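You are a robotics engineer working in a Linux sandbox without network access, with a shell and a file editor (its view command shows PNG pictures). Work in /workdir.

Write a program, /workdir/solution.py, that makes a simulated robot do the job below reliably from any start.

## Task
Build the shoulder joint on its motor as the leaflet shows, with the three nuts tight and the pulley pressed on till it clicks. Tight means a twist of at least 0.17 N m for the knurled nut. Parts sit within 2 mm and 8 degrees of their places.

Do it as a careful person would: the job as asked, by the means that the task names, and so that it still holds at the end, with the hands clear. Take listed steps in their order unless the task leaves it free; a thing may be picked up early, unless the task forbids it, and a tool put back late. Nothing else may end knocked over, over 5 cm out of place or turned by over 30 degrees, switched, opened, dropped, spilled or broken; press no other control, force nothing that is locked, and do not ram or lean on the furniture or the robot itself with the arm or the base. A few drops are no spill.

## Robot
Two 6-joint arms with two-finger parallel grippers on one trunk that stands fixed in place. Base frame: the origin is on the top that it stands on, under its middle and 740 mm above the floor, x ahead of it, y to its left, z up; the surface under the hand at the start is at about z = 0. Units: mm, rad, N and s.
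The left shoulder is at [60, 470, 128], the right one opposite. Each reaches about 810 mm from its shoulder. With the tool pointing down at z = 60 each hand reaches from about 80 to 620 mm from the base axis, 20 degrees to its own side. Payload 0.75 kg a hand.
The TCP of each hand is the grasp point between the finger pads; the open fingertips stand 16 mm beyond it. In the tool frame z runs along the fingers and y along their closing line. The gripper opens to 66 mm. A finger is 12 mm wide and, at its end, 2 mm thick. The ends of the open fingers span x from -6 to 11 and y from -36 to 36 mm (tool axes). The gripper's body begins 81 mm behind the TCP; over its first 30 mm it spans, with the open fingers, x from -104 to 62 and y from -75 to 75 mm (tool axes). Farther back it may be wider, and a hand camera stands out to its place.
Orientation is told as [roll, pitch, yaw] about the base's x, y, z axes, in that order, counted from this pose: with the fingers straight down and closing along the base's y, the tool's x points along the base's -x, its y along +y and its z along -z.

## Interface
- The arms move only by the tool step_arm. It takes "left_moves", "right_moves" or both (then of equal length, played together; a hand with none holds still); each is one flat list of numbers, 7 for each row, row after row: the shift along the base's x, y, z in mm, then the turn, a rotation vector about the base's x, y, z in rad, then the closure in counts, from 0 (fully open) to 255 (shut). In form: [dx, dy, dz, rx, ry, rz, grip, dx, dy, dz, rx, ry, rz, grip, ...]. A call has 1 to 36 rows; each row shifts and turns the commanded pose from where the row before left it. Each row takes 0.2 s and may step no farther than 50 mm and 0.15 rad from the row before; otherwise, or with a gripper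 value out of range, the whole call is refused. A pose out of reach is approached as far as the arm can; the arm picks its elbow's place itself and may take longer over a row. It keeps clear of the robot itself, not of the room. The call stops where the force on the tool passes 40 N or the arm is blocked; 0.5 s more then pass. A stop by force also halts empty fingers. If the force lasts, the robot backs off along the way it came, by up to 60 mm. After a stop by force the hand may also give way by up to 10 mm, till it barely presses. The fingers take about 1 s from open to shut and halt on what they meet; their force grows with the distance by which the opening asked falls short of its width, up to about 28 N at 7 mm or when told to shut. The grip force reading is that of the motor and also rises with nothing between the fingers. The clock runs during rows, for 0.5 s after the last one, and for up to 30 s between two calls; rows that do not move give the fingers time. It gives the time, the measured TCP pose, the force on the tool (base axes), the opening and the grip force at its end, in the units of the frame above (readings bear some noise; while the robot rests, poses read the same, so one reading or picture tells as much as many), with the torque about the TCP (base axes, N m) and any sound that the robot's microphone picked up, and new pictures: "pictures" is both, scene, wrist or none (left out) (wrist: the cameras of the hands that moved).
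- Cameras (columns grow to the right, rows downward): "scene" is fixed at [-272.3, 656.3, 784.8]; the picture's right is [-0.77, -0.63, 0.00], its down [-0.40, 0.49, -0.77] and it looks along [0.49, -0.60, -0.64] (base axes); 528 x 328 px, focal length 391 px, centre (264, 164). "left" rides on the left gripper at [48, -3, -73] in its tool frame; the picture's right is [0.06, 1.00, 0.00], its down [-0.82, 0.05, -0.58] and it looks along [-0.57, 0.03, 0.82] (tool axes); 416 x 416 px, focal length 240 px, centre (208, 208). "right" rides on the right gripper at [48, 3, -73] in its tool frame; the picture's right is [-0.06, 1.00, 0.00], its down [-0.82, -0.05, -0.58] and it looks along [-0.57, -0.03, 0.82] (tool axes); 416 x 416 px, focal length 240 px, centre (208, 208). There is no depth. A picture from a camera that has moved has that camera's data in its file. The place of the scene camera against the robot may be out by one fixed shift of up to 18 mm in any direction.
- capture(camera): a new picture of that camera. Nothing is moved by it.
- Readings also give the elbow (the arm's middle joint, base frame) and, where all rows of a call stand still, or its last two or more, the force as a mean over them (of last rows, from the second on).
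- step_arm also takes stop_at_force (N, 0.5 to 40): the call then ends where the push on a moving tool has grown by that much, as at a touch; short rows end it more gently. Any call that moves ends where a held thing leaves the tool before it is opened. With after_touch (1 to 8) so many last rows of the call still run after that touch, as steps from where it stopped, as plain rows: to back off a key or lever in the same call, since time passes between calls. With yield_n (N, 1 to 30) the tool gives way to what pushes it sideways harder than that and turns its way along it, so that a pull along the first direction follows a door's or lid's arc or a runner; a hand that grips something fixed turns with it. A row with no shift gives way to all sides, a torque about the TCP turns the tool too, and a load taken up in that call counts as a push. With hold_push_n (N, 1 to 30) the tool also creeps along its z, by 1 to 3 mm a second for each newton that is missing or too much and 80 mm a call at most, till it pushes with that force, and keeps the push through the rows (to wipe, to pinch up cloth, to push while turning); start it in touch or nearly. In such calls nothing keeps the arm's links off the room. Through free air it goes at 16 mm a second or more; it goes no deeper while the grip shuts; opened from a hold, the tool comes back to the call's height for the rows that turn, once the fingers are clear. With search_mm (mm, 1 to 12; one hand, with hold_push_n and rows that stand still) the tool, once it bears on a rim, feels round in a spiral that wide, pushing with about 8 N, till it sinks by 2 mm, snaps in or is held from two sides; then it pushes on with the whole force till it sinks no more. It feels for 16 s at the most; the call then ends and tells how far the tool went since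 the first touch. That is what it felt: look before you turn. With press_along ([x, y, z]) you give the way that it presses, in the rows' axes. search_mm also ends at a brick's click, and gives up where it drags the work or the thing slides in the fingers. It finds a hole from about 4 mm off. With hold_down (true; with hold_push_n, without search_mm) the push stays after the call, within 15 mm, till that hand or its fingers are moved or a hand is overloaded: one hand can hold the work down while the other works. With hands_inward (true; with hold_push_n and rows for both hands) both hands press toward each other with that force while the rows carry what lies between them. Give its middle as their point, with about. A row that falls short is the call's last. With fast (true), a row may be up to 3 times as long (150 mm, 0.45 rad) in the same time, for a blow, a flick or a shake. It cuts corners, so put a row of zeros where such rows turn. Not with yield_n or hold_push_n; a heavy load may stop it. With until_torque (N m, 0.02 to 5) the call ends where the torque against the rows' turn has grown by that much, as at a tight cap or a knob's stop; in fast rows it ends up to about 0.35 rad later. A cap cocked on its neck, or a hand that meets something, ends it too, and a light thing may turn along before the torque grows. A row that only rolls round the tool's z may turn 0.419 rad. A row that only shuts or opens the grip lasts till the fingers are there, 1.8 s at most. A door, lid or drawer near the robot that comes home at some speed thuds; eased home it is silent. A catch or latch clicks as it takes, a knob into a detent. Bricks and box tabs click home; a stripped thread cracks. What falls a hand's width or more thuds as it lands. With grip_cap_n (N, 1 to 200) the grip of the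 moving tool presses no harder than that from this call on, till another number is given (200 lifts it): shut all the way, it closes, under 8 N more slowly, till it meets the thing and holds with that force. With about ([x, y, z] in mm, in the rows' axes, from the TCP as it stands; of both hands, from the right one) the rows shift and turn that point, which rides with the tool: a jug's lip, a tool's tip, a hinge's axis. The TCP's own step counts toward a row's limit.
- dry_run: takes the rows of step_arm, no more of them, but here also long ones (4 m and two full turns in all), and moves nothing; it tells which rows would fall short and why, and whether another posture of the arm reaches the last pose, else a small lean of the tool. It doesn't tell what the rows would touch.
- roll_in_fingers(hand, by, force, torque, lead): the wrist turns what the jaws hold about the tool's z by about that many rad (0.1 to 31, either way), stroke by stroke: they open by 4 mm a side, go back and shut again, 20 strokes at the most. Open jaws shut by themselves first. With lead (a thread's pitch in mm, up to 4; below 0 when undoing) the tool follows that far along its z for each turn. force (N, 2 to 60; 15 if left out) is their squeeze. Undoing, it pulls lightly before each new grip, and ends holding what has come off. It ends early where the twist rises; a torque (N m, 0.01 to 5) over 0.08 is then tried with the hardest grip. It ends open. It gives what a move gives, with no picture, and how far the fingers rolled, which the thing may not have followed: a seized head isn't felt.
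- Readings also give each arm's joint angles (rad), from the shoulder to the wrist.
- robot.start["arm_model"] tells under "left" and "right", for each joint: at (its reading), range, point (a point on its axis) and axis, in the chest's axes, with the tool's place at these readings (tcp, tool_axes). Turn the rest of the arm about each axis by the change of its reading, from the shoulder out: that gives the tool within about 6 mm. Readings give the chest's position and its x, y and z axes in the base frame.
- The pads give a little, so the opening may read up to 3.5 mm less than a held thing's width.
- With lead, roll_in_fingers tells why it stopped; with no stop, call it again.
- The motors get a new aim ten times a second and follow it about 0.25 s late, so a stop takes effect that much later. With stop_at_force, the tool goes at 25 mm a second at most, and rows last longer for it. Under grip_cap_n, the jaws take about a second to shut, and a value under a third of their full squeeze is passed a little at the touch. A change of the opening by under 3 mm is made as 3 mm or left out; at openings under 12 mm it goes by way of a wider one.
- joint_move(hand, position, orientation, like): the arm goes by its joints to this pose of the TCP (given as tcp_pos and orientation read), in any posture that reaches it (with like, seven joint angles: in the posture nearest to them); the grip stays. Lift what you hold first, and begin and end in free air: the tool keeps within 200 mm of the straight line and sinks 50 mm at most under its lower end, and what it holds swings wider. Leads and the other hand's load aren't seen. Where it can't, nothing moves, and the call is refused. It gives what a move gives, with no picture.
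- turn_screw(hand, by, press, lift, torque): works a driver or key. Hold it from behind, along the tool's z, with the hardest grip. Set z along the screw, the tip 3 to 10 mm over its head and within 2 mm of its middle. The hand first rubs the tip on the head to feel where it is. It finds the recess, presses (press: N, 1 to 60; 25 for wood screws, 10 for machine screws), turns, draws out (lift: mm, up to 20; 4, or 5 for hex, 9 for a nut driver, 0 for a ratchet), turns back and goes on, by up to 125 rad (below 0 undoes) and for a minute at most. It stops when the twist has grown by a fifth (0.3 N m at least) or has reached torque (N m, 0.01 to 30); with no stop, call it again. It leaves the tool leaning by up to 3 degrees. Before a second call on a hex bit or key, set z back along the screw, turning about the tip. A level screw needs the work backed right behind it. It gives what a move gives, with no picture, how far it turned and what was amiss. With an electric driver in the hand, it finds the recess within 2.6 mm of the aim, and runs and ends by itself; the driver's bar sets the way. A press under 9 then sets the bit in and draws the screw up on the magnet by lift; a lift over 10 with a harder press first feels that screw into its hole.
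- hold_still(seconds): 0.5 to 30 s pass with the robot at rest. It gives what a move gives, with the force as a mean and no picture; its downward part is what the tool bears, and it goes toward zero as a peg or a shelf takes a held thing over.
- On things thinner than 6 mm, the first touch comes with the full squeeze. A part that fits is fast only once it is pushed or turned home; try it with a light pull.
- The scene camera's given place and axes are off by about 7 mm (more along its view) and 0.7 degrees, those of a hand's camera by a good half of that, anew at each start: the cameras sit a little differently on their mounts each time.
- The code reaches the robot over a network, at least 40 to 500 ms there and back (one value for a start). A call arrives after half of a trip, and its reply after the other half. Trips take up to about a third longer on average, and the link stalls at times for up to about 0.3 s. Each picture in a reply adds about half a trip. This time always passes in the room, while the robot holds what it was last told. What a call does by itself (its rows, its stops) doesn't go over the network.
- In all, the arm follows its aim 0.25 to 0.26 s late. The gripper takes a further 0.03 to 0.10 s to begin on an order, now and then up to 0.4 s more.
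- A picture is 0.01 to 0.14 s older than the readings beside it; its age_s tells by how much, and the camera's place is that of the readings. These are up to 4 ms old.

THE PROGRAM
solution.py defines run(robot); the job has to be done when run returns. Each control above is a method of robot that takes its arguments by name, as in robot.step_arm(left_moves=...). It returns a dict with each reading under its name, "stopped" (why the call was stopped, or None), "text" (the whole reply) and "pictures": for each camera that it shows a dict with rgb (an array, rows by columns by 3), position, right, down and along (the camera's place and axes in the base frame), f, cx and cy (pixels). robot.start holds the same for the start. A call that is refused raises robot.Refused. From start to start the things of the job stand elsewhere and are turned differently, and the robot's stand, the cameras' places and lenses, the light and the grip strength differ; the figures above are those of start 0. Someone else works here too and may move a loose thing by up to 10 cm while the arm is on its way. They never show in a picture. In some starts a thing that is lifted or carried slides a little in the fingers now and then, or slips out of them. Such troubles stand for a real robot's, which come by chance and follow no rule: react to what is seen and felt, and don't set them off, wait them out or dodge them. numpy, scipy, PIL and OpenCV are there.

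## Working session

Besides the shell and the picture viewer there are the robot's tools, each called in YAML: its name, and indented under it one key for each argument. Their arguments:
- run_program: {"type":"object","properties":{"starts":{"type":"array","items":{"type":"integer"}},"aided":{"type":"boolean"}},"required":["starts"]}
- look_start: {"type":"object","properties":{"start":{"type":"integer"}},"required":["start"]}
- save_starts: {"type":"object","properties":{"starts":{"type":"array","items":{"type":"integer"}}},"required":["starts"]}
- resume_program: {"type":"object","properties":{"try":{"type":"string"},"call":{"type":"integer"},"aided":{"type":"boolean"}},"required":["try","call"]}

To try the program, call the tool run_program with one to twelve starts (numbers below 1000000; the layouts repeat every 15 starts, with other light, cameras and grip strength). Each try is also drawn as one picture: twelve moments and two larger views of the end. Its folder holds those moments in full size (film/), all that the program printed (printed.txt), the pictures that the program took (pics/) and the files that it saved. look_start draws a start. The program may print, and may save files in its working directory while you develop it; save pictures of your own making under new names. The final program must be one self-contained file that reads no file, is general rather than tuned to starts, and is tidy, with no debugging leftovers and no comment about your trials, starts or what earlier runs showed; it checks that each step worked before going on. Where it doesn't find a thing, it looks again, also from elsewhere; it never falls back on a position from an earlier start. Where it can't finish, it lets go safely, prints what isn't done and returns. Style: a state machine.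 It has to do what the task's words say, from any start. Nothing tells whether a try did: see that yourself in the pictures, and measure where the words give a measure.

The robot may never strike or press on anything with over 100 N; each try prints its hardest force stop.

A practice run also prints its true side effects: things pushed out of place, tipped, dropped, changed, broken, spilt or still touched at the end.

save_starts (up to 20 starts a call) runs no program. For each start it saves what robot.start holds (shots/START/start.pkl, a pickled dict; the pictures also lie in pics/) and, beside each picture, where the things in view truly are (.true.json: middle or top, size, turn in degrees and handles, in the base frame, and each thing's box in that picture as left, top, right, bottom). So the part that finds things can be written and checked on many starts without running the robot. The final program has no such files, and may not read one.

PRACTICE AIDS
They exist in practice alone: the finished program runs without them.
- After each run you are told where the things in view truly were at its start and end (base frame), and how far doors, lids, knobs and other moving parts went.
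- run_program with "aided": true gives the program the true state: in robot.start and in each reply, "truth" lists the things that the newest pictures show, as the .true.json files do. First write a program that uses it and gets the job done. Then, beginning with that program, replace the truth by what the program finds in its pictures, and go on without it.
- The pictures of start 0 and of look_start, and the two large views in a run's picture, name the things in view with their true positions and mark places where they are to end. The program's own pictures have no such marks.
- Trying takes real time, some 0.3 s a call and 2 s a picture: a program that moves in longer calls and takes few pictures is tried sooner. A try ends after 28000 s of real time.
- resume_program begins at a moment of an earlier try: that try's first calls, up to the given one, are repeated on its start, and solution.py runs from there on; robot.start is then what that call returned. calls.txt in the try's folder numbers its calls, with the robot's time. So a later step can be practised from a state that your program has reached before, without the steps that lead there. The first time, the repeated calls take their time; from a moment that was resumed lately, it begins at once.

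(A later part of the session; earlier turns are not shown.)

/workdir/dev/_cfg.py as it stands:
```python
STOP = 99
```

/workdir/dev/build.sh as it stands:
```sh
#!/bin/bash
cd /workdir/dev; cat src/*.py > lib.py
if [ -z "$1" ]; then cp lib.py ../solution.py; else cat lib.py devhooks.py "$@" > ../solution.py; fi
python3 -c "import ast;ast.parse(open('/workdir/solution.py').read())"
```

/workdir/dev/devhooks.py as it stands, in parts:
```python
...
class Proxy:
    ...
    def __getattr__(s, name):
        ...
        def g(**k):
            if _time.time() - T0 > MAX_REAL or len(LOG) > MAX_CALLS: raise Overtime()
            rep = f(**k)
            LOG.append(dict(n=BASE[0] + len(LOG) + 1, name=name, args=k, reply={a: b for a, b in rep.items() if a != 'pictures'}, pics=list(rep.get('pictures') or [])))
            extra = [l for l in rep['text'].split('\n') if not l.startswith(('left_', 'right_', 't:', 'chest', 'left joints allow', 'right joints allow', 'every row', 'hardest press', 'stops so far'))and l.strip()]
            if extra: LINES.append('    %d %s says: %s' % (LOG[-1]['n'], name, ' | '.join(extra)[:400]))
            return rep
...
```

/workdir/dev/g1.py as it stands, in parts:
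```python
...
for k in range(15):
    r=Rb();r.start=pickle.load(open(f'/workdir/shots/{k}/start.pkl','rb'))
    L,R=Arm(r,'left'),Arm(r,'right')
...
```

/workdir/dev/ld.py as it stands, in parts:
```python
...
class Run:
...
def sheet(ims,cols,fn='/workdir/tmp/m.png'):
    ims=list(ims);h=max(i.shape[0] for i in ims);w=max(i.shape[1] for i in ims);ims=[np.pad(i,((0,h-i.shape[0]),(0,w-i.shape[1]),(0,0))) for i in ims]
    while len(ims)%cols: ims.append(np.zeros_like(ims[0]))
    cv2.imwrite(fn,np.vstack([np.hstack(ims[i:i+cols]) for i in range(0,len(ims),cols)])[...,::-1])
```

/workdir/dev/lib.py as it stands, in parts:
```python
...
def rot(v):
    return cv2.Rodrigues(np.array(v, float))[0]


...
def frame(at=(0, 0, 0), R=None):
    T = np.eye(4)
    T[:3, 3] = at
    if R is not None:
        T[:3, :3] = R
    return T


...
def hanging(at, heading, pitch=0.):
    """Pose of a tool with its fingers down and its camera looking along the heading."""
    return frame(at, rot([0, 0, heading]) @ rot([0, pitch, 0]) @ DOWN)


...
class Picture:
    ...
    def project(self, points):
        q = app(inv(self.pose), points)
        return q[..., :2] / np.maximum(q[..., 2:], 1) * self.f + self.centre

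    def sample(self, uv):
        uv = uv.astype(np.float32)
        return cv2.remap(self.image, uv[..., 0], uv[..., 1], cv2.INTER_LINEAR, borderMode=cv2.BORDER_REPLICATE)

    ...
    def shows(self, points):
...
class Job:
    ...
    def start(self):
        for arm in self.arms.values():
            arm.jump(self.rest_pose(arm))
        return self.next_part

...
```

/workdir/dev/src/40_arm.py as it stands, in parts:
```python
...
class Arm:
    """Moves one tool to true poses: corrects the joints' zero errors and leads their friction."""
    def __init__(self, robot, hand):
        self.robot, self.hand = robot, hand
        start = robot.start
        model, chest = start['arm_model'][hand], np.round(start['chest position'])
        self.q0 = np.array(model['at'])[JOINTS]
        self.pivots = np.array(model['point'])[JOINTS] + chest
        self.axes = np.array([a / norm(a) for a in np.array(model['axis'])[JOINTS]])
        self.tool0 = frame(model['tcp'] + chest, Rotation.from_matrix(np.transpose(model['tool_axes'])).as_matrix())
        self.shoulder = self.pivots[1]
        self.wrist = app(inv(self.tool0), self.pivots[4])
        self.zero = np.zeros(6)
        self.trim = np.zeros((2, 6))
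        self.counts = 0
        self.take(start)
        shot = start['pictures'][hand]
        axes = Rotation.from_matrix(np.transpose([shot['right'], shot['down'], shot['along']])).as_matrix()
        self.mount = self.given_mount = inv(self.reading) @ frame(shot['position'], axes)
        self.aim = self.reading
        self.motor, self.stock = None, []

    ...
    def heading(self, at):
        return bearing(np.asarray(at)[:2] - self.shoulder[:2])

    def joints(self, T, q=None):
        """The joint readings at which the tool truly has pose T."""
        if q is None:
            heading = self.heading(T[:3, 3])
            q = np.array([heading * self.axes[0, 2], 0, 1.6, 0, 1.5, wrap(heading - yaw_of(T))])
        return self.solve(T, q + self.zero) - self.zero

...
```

View /workdir/tmp/m.png

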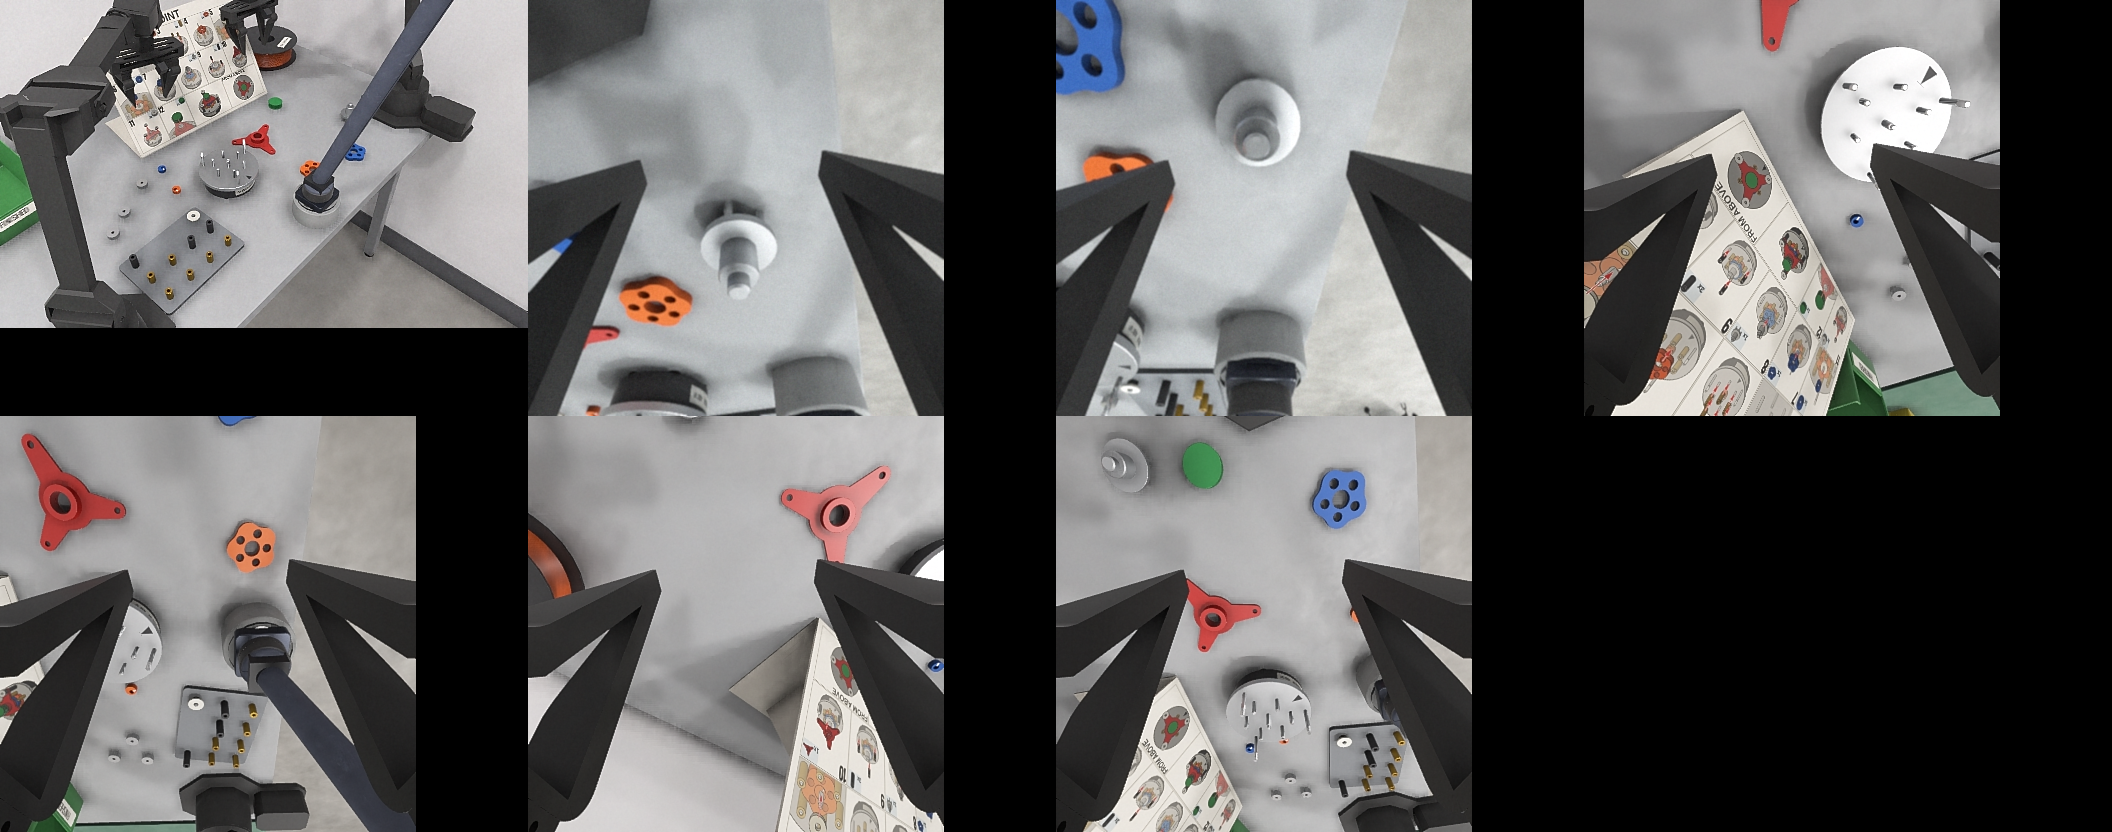

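View /workdir/runs/018_start11/film.png

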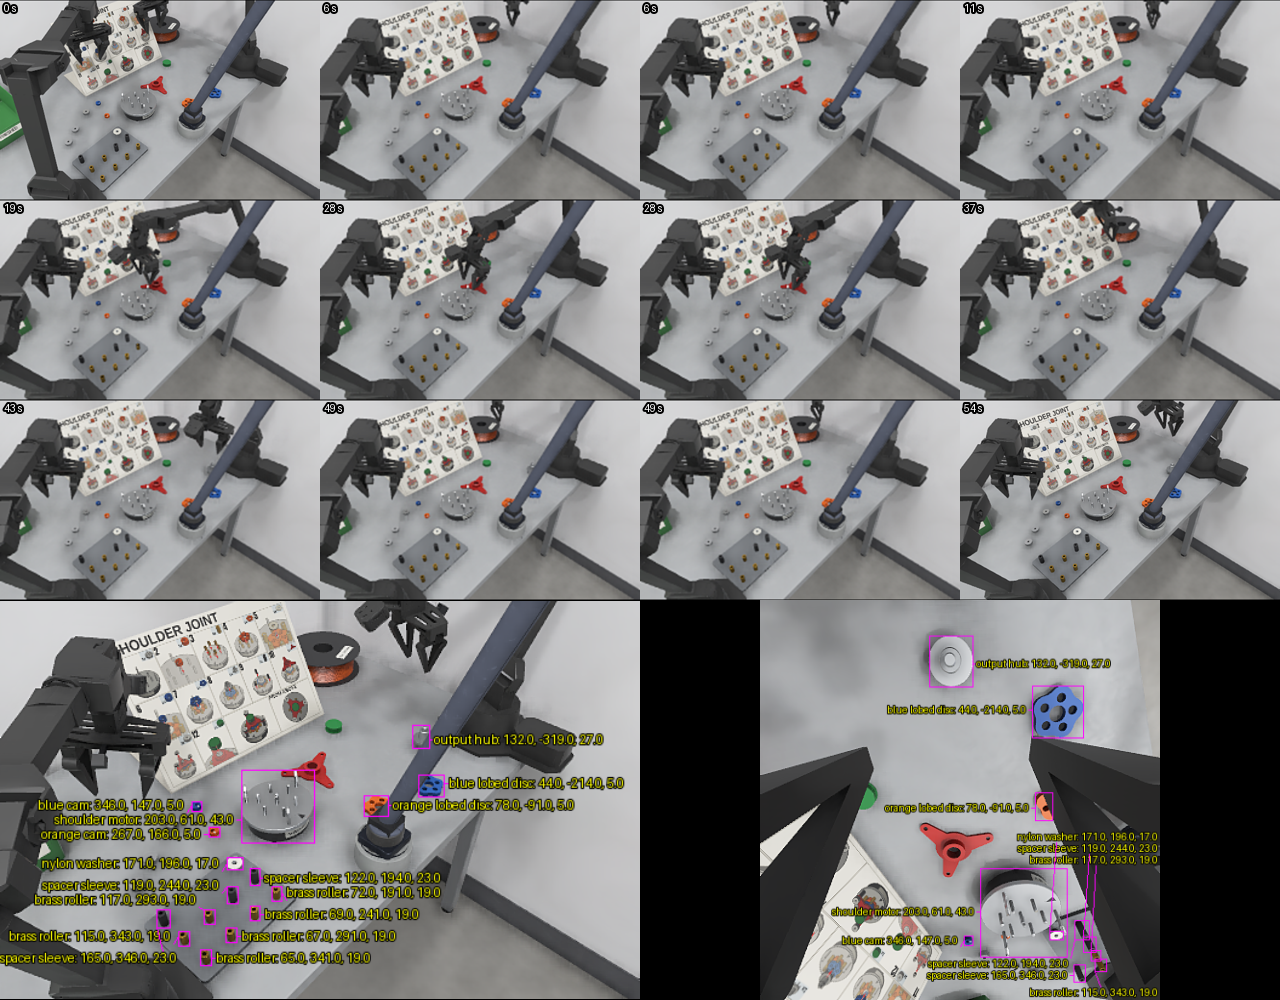

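```bash
cd /workdir/dev; cat > g7.py <<'EOF'
from ld import *
ims=[]
for k in range(15):
    st=pickle.load(open(f'/workdir/shots/{k}/start.pkl','rb'));s=st['pictures']['scene']
    p=Picture(s,frame(s['position'],np.transpose([s['right'],s['down'],s['along']])))
    xs=np.arange(800,-200,-2.5);ys=np.arange(-250,-950,-2.5);Y,X=np.meshgrid(ys,xs);P=np.dstack([X,Y,0*X])
    im=p.sample(p.project(P));ok=p.shows(P.reshape(-1,3)).reshape(X.shape);g=im.mean(2)[ok];lo,hi=np.percentile(g,[35,99])
    im=(np.clip((im-lo+25)/(hi-lo+25),0,1)*255*ok[...,None]).astype(np.uint8).copy()
    for y in(-500,-600,-700,-800):
        u=int((-250-y)/2.5);im[::8,u]=(255,0,0)
    for x in(0,200,400,600): im[int((800-x)/2.5),::8]=(255,0,0)
    cv2.putText(im,str(k),(3,16),0,.6,(255,255,0),2);ims.append(im)
    print(k,s['position'],end=' ')
sheet(ims,5)
EOF
python3 g7.py
```

```text
0 [-272.3  656.3  784.8] 1 [-471.4  481.1  829. ] 2 [-201.1 -480.4  829.5] 3 [ -95.5 -462.7  858.3] 4 [-127.1 -314.7  975.6] 5 [-193.8  851.2  945.2] 6 [-156.8 -260.7  988.4] 7 [-230.5  375.5  880.9] 8 [-493.1  479.8 1126.8] 9 [-551.7  745.6  944.6] 10 [-179.4 -472.9  870.9] 11 [-324.7  502.   708.7] 12 [-535.5 -362.8  685.4] 13 [-232.7  411.3  805.5] 14 [-235.7  728.4  770.6] 
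```

View /workdir/tmp/m.png

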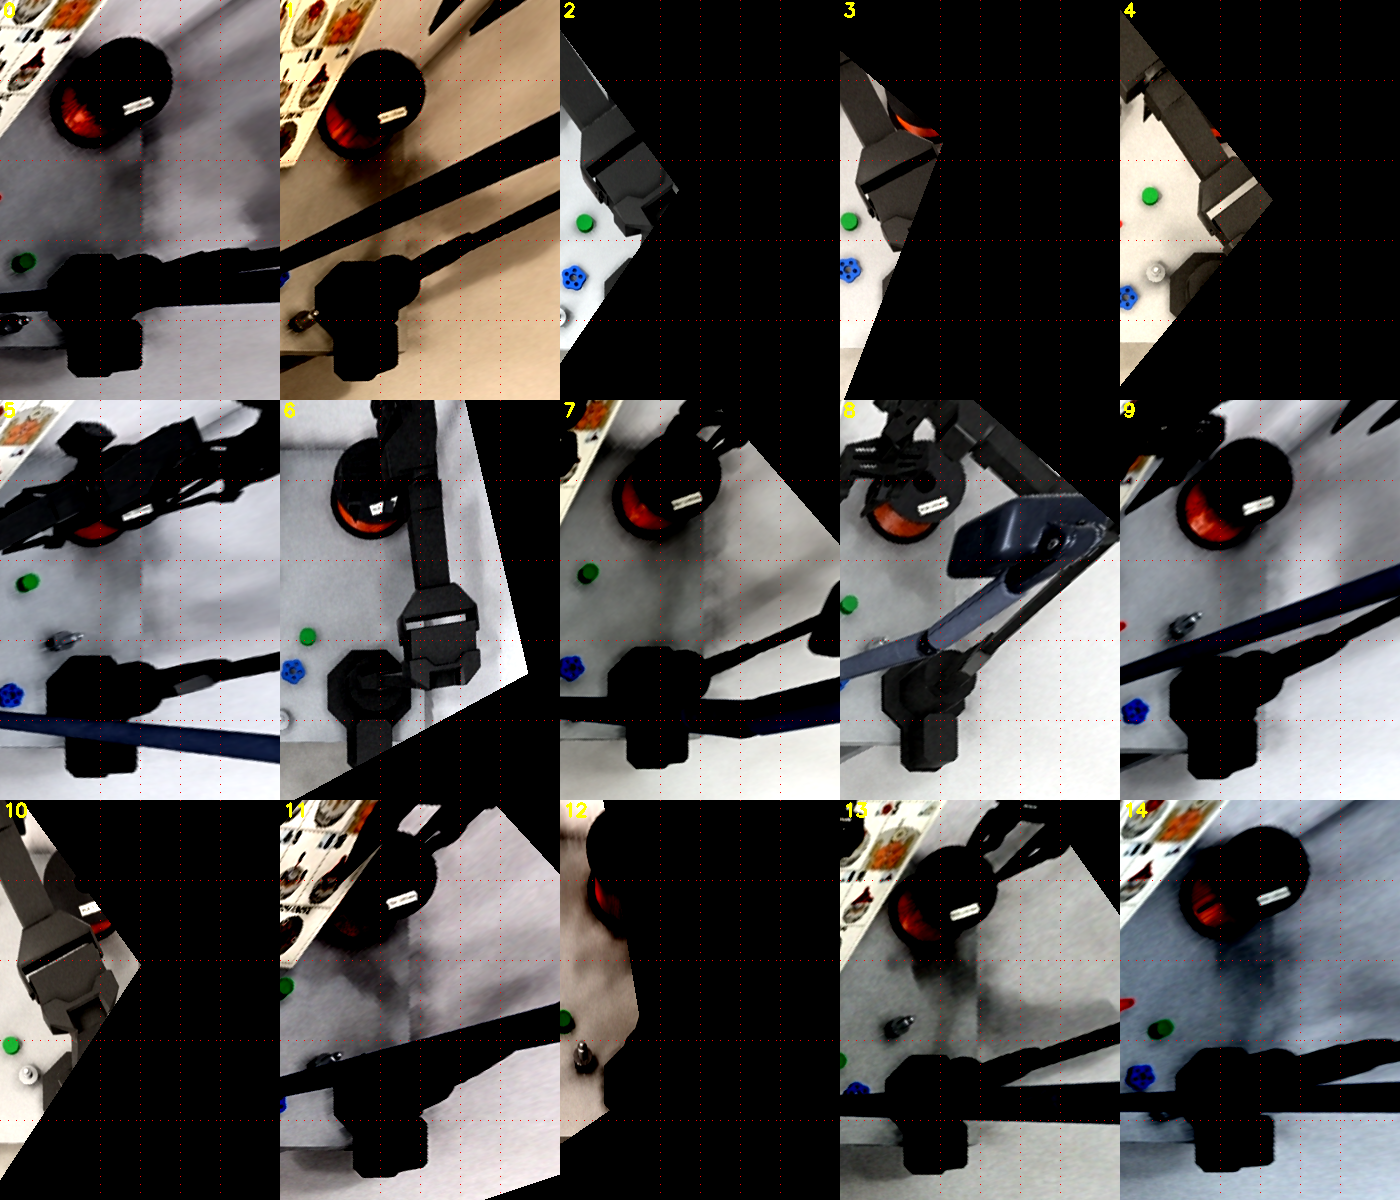

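```bash
cd /workdir/dev; ./build.sh _cfg.py; cat > g8.py <<'EOF'
from ld import *
class Rb: pass
r=Rb();r.start=pickle.load(open('/workdir/shots/11/start.pkl','rb'));A=Arm(r,'right')
R=Run('018_start11')
for l in R.log:
    if l['name']=='joint_move' and l['args']['hand']=='right': aim=hanging(l['args']['position'],l['args']['orientation'][2])
    if l['name']=='step_arm':
        for k,w in enumerate(np.array(l['args']['right_moves']).reshape(-1,7)):
            aim=frame(aim[:3,3]+w[:3],rot(w[3:6])@aim[:3,:3])
            if l['n']==17: q=A.joints(aim);print(k+1,aim[:3,3],A.elbow,q[:2])
print(R.log[-1]['reply']['text'][-400:])
for at in((132,-319,44),(156,-355,19),(231,-378,44),(143,-298,19),(12,-255,44),(113,-293,20)):
    for z in(0,45):
        print(at,z,[ (A.joints(hanging(np.array(at)+[0,0,z],A.heading(at),lean)),int(A.elbow[1]))[1] for lean in(0,.1,.2,.3,.4,.5)])
EOF
python3 g8.py
```

```text
1 [ 309.1 -282.   240.8] [  83.69 -450.85  432.38] [ 0.68 -0.1 ]
2 [ 301.6 -280.   241.1] [  79.03 -453.96  432.89] [ 0.7  -0.11]
3 [ 289.9 -276.   240.7] [  73.7  -457.6   433.35] [ 0.74 -0.14]
4 [ 262.7 -268.7  239.9] [  62.5  -467.32  433.88] [ 0.82 -0.18]
5 [ 235.5 -264.3  239.1] [  53.06 -478.75  433.7 ] [ 0.9  -0.23]
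6 [ 208.6 -264.3  238.5] [  45.58 -491.68  432.79] [ 0.98 -0.28]
7 [ 183.7 -266.   237.7] [  40.27 -505.77  431.16] [ 1.07 -0.33]
8 [ 160.1 -270.4  237.1] [  37.22 -520.87  428.78] [ 1.15 -0.38]
9 [ 138.1 -277.1  236.4] [  36.62 -536.49  425.67] [ 1.23 -0.43]
10 [ 124.5 -282.9  236. ] [  37.55 -547.18  423.16] [ 1.29 -0.46]
11 [ 124.5 -282.9  236. ] [  37.55 -547.18  423.16] [ 1.29 -0.46]
12 [ 124.5 -282.9  236. ] [  37.55 -547.18  423.16] [ 1.29 -0.46]
ints allow a turn about the tool's z of: [2.967, -2.967]
the right upper arm leant on something, up to 45 N
chest position: [-0.1, 0.2, 128.0]
chest axes: [[1.0, 0.0, 0.0], [0.0, 1.0, 0.0], [0.0, 0.0, 1.0]]
hardest press of base, trunk or arm so far: 44 N
stops so far: 1
stopped in row 11 (right hand): the arm was blocked (upper arm on something outside); the commanded pose is now the measured one
(132, -319, 44) 0 [-534, -512, -490, -468, -446, -425]
(132, -319, 44) 45 [-564, -542, -520, -498, -477, -455]
(156, -355, 19) 0 [-520, -501, -482, -462, -443, -425]
(156, -355, 19) 45 [-554, -534, -514, -495, -475, -456]
(231, -378, 44) 0 [-488, -478, -467, -456, -446, -435]
(231, -378, 44) 45 [-504, -493, -482, -471, -461, -450]
(143, -298, 19) 0 [-486, -467, -447, -427, -408, -389]
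(143, -298, 19) 45 [-523, -503, -482, -461, -441, -420]
(12, -255, 44) 0 [-481, -461, -440, -419, -399, -379]
(12, -255, 44) 45 [-512, -491, -470, -448, -427, -407]
(113, -293, 20) 0 [-495, -474, -452, -431, -410, -389]
(113, -293, 20) 45 [-535, -512, -489, -467, -445, -423]
```

```bash
cd /workdir; ls; ls dev dev/src; wc -l dev/src/*; cat dev/src/10_geom.py dev/src/20_vision.py
```

```text
dev
pics
runs
shots
solution.py
start0
tmp
dev:
_cfg.py
a1.py
a10.py
a11.py
a12.py
a13.py
a14.py
a15.py
a2.py
a3.py
a4.py
a5.py
a6.py
a7.py
a8.py
a9.py
build.sh
cal.py
devhooks.py
e1.py
e10.py
e2.py
e3.py
e4.py
e5.py
e6.py
e7.py
e8.py
e9.py
f1.py
f2.py
f3.py
f4.py
f5.py
f6.py
f7.py
f8.py
g1.py
g2.py
g3.py
g4.py
g5.py
g6.py
g7.py
g8.py
kin.py
ld.py
lib.py
mont.py
pf.py
plot.py
res.py
src
t1.py
t10.py
t11.py
t12.py
t2.py
t3.py
t4.py
t5.py
t6.py
t7.py
t8.py
t9.py
tr.py
v.py
vis0.py
x1.py
x2.py
x3.py
xlib.py

dev/src:
10_geom.py
20_vision.py
30_models.py
40_arm.py
50_calib.py
60_find.py
70_plan.py
80_job.py
   93 dev/src/10_geom.py
  227 dev/src/20_vision.py
  170 dev/src/30_models.py
  230 dev/src/40_arm.py
   87 dev/src/50_calib.py
   60 dev/src/60_find.py
   48 dev/src/70_plan.py
  279 dev/src/80_job.py
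 1194 total
"""Builds the cycloidal shoulder joint on its motor, guided by the two wrist cameras."""
import cv2
import numpy as np
from scipy.spatial.transform import Rotation

PI = np.pi
norm = np.linalg.norm


class Trouble(Exception):
    """A step did not have the effect it should have."""


# ---------------------------------------------------------------- geometry (mm, rad; poses are 4 x 4)

DOWN = np.diag([-1., 1., -1.])


def rot(v):
    return cv2.Rodrigues(np.array(v, float))[0]


def rotvec(R):
    return Rotation.from_matrix(R).as_rotvec()


def frame(at=(0, 0, 0), R=None):
    T = np.eye(4)
    T[:3, 3] = at
    if R is not None:
        T[:3, :3] = R
    return T


def inv(T):
    return frame(-T[:3, :3].T @ T[:3, 3], T[:3, :3].T)


def app(T, P):
    return np.asarray(P, float) @ T[:3, :3].T + T[:3, 3]


def bump(x):
    return frame(x[:3], rot(x[3:]))


def diff(T):
    return np.r_[T[:3, 3], rotvec(T[:3, :3])]


def upright(at, yaw=0.):
    return frame(at, rot([0, 0, yaw]))


def hanging(at, heading, pitch=0.):
    """Pose of a tool with its fingers down and its camera looking along the heading."""
    return frame(at, rot([0, 0, heading]) @ rot([0, pitch, 0]) @ DOWN)


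def raised(T, dz):
    return frame((0, 0, dz)) @ T


def yaw_of(T):
    return np.arctan2(-T[0, 1], T[1, 1])


def tilt_of(T):
    return np.arccos(min(1., abs(T[2, 2])))


def bearing(v):
    return np.arctan2(v[1], v[0])


def polar(r, angle, z=0.):
    return np.array([r * np.cos(angle), r * np.sin(angle), z])


def wrap(angle, period=2 * PI):
    return (angle + period / 2) % period - period / 2


def gap_xy(a, b):
    return norm(a[:2, 3] - b[:2, 3])


def least_squares(residual, x, rounds=6):
    for _ in range(rounds):
        r = residual(x)
        A = np.array([residual(x + 1e-5 * e) - r for e in np.eye(len(x))]).T / 1e-5
        x = x - np.linalg.lstsq(A, r, rcond=None)[0]
    return x


# ---------------------------------------------------------------- fitting models to the edges in a picture

class Shape:
    """Edges of a thing in its own frame, and upright cylinders that hide what lies behind them."""

    def __init__(self):
        self.points = np.zeros((0, 3))
        self.along = np.zeros((0, 3))
        self.solids = []
        self.sides = []

    def curve(self, points, along):
        self.points = np.vstack([self.points, points])
        self.along = np.vstack([self.along, along / norm(along, axis=1)[:, None]])
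        return self

    def ring(self, r, z, x=0., y=0., start=0., end=2 * PI):
        n = max(3, int((end - start) * round(r + .01) / .8))
        a = start + (np.arange(n) + .5) / n * (end - start)
        return self.curve(np.c_[x + r * np.cos(a), y + r * np.sin(a), z + 0 * a], np.c_[-np.sin(a), np.cos(a), 0 * a])

    def line(self, a, b, n):
        a, b = np.array(a, float), np.array(b, float)
        return self.curve(a + np.linspace(.1, .9, n)[:, None] * (b - a), np.tile(b - a, (n, 1)))

    def solid(self, r, z0, z1, x=0., y=0.):
        self.solids.append((x, y, r, z0, z1))
        return self

    def post(self, r, z0, z1, x=0., y=0.):
        self.sides.append((x, y, r, z0, z1))
        return self.solid(r, z0, z1, x, y)

    def add(self, other, T, edges=True):
        def moved(cylinders):
            return [(*app(T, (x, y, 0))[:2], r, z0 + T[2, 3], z1 + T[2, 3]) for x, y, r, z0, z1 in cylinders]
        self.solids += moved(other.solids)
        if edges:
            self.sides += moved(other.sides)
            self.curve(app(T, other.points), other.along @ T[:3, :3].T)
        return self

    def hides(self, points, eye, grow=0.):
        if not self.solids:
            return np.zeros(len(points), bool)
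        x, y, r, z0, z1 = np.array(self.solids).T
        d = eye - points
        ta = (z0 + .05 - grow - points[:, 2:]) / (d[:, 2:] + 1e-9)
        tb = (z1 - .05 + grow - points[:, 2:]) / (d[:, 2:] + 1e-9)
        lo, hi = np.maximum(np.minimum(ta, tb), 0), np.minimum(np.maximum(ta, tb), 1)
        ox, oy = points[:, :1] - x, points[:, 1:2] - y
        t = np.clip(-(ox * d[:, :1] + oy * d[:, 1:2]) / ((d[:, :2] ** 2).sum(1)[:, None] + 1e-9), lo, hi)
        return ((lo < hi) & (np.hypot(ox + t * d[:, :1], oy + t * d[:, 1:2]) < r - .05 + grow)).any(1)

    def distance(self, points):
        """How near these points come to the cylinders; below 0 if one is inside."""
        x, y, r, z0, z1 = np.array(self.solids).T
        out = np.hypot(points[:, :1] - x, points[:, 1:2] - y) - r
        over = np.maximum(points[:, 2:] - z1, z0 - points[:, 2:])
        return np.maximum(out, over).min()

    def all_edges(self, eye):
        points, along = [self.points], [self.along]
        for x, y, r, z0, z1 in self.sides:
            d = np.hypot(eye[0] - x, eye[1] - y)
            if d > 1.3 * r:
                z = np.linspace(z0 + .5, z1 - .5, int(round(z1 - z0) * d / norm(eye) / .8) + 1)
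                for side in (-1, 1):
                    a = np.arctan2(eye[1] - y, eye[0] - x) + side * np.arccos(r / d)
                    points.append(np.c_[x + r * np.cos(a) + 0 * z, y + r * np.sin(a) + 0 * z, z])
                    along.append(np.tile([0., 0., -side], (len(z), 1)))
        return np.vstack(points), np.vstack(along)


class Fit:
    """A pose found in a picture: how well the edges agree (0 to 1) and how firmly they fix it."""

    def __init__(self, pose, score=0., count=0, firmness=None):
        self.pose, self.score, self.count, self.firmness = pose, score, count, firmness


class Picture:
    def __init__(self, shot, pose):
        self.pose = pose
        self.f = shot['f']
        self.centre = np.array([shot['cx'], shot['cy']]) - .5
        self.image = cv2.GaussianBlur(np.asarray(shot['rgb']).astype(np.float32), (0, 0), .5)
        grey = self.image.mean(2)
        self.noise = max(.35, 1.5 * np.median(abs(np.diff(grey, axis=1))))
        pale = (np.ptp(self.image, axis=2) < .25 * grey) & (grey > np.percentile(grey, 40))
        self.white = np.median(self.image[pale], axis=0) if pale.any() else np.full(3, grey.mean() + 1)
        self.hidden = np.zeros(grey.shape, np.uint8)
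        self.in_front = []

    def project(self, points):
        q = app(inv(self.pose), points)
        return q[..., :2] / np.maximum(q[..., 2:], 1) * self.f + self.centre

    def sample(self, uv):
        uv = uv.astype(np.float32)
        return cv2.remap(self.image, uv[..., 0], uv[..., 1], cv2.INTER_LINEAR, borderMode=cv2.BORDER_REPLICATE)

    def hide(self, points):
        hull = cv2.convexHull(np.round(self.project(points)).astype(np.int32))
        cv2.fillConvexPoly(self.hidden, hull, 1)
        cv2.polylines(self.hidden, [hull], True, 1, 6)

    def shows(self, points):
        uv = self.project(points)
        size = np.array(self.hidden.shape[::-1])
        ij = np.clip(np.round(uv), 0, size - 1).astype(int)
        ok = (uv > 3).all(1) & (uv < size - 4).all(1) & (self.hidden[ij[:, 1], ij[:, 0]] == 0)
        for shape, T in self.in_front:
            ok &= ~shape.hides(app(inv(T), points), app(inv(T), self.pose[:3, 3]), 1.)
        return ok

    def outline(self, shape, T):
        """The visible edge points of a shape, their pixels and their normals in the picture."""
        eye = app(inv(T), self.pose[:3, 3])
        points, along = shape.all_edges(eye)
        ok = self.shows(app(T, points))
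        ok[ok] = ~shape.hides(points[ok], eye)
        points, along = points[ok], along[ok]
        uv = self.project(app(T, points))
        t = self.project(app(T, points + .01 * along)) - uv
        t /= norm(t, axis=1)[:, None] + 1e-12
        return points, uv, np.c_[t[:, 1], -t[:, 0]]

    def nearest_edges(self, uv, normal, reach):
        """How far along each normal the likeliest edge lies, and how clear it is."""
        k = int(np.ceil(4.4 * reach)) + 3
        s = np.arange(-k, k + 1) * .5
        across = uv[:, None] + s[:, None] * normal[:, None]
        side = (normal[:, ::-1] * [-1, 1])[:, None]
        profile = (self.sample(across - side) + self.sample(across) + self.sample(across + side)) / 3
        slope = norm(profile[:, 2:] - profile[:, :-2], axis=2) / 1.73
        a, b, c = slope[:, :-2], slope[:, 1:-1], slope[:, 2:]
        peak = (b >= a) & (b > c)
        offset = np.where(peak, s[2:-2] + .25 * (a - c) / np.minimum(a - 2 * b + c, -1e-6), 0)
        clear = peak * b ** 2 / (b ** 2 + (5 * self.noise) ** 2)
        best = (clear * b ** .3 * np.exp(-.5 * (offset / reach) ** 2)).argmax(1)
        return offset[np.arange(len(uv)), best], clear[np.arange(len(uv)), best]

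    def leverage(self, T, points, normal):
        """Pixels that each edge point moves along its normal for a small change of the pose."""
        seen = inv(self.pose) @ T
        q = app(seen, points)
        g = self.f * np.c_[normal / q[:, 2:], -(normal * q[:, :2]).sum(1) / q[:, 2] ** 2] @ seen[:3, :3]
        return np.c_[g, np.cross(points, g)]

    def fit(self, shape, T, spread, prior=None, reaches=(3, 2, 1.5, 1, 1, .8)):
        """Refines pose T; spread tells how far each of its six parts may stray from the prior."""
        prior = T if prior is None else prior
        hold = np.diag(np.asarray(spread, float) ** -2)
        for reach in reaches:
            points, uv, normal = self.outline(shape, T)
            if len(points) < 12:
                return Fit(T)
            offset, clear = self.nearest_edges(uv, normal, reach)
            A = self.leverage(T, points, normal)
            strayed, x = diff(inv(prior) @ T), np.zeros(6)
            for _ in range(4):
                weight = clear / (1 + ((offset - A @ x) / (.5 * reach)) ** 2) ** 2
                firmness = A.T @ (A * weight[:, None])
                x = np.linalg.solve(firmness + hold, A.T @ (weight * offset) - hold @ strayed)
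            T = T @ bump(x)
        return Fit(T, float((clear * np.exp(-((offset - A @ x) / .85) ** 2)).mean()), len(points), firmness)

    def slide(self, shape, T, reach):
        """Shifts pose T across the picture, by up to reach pixels, to where its outline matches best."""
        points, uv, normal = self.outline(shape, T)
        if len(points) < 12:
            return T
        soft = cv2.GaussianBlur(self.image, (0, 0), .7)
        gx, gy = cv2.Sobel(soft, -1, 1, 0) / 8, cv2.Sobel(soft, -1, 0, 1) / 8
        votes = np.zeros((2 * reach + 1,) * 2, np.float32)
        sector = np.round(np.arctan2(normal[:, 1], normal[:, 0]) / (PI / 8)).astype(int) % 8
        for k in set(sector):
            c, s = float(np.cos(k * PI / 8)), float(np.sin(k * PI / 8))
            edge = np.maximum(norm(gx * c + gy * s, axis=2) - norm(gy * c - gx * s, axis=2), 0)
            edge = (edge / (edge + 4 * self.noise) * (self.hidden == 0)).astype(np.float32)
            edge = np.pad(cv2.GaussianBlur(edge, (0, 0), 1), reach)
            for u, v in np.round(uv[sector == k]).astype(int):
                votes += edge[v:v + 2 * reach + 1, u:u + 2 * reach + 1]
        v, u = np.unravel_index(votes.argmax(), votes.shape)
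        depth = app(inv(self.pose) @ T, points)[:, 2].mean()
        return frame(self.pose[:3, :2] @ [u - reach, v - reach] * depth / self.f) @ T


class Plan:
    """A picture redrawn as seen from straight above, true to scale at one height."""

    def __init__(self, picture, z, middle, half, cell=1.):
        self.z, self.cell = z, cell
        self.corner = np.array(middle[:2]) - half
        steps = np.arange(0, 2 * half, cell)
        x, y = np.meshgrid(self.corner[0] + steps, self.corner[1] + steps)
        points = np.dstack([x, y, z + 0 * x])
        self.image = picture.sample(picture.project(points))
        self.valid = picture.shows(points.reshape(-1, 3)).reshape(x.shape).astype(np.float32)
        gx, gy = cv2.Sobel(self.image, -1, 1, 0) / 8, cv2.Sobel(self.image, -1, 0, 1) / 8
        cos2, sin2 = (gx * gx - gy * gy).sum(2), (2 * gx * gy).sum(2)
        damp = self.valid / (np.hypot(cos2, sin2) + 3 * (2 * picture.noise) ** 2)
        self.cos2, self.sin2 = cos2 * damp, sin2 * damp

    def kernel(self, inner, outer):
        steps = np.arange(-int(outer / self.cell) - 1, int(outer / self.cell) + 2) * self.cell
        x, y = np.meshgrid(steps, steps)
        r = np.hypot(x, y)
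        k = np.clip(np.minimum(r - inner, outer - r) / self.cell + .5, 0, 1)
        return k / k.sum(), np.arctan2(y, x)

    def roundness(self, r):
        """For each cell, how much of a circle of radius r round it is an edge."""
        k, angle = self.kernel(r - self.cell, r + self.cell)
        return cv2.filter2D(self.cos2, -1, k * np.cos(2 * angle)) + cv2.filter2D(self.sin2, -1, k * np.sin(2 * angle))

    def colour(self, inner, outer):
        return cv2.filter2D(self.image, -1, self.kernel(inner, outer)[0])

    def peaks(self, score, least, apart):
        size = 2 * int(apart / self.cell) + 1
        rows, cols = np.nonzero((score >= cv2.dilate(score, np.ones((size, size)))) & (score > least))
        found = [(float(score[i, j]), np.r_[self.corner + np.array([j, i]) * self.cell, self.z]) for i, j in zip(rows, cols)]
        return sorted(found, key=lambda item: -item[0])
```

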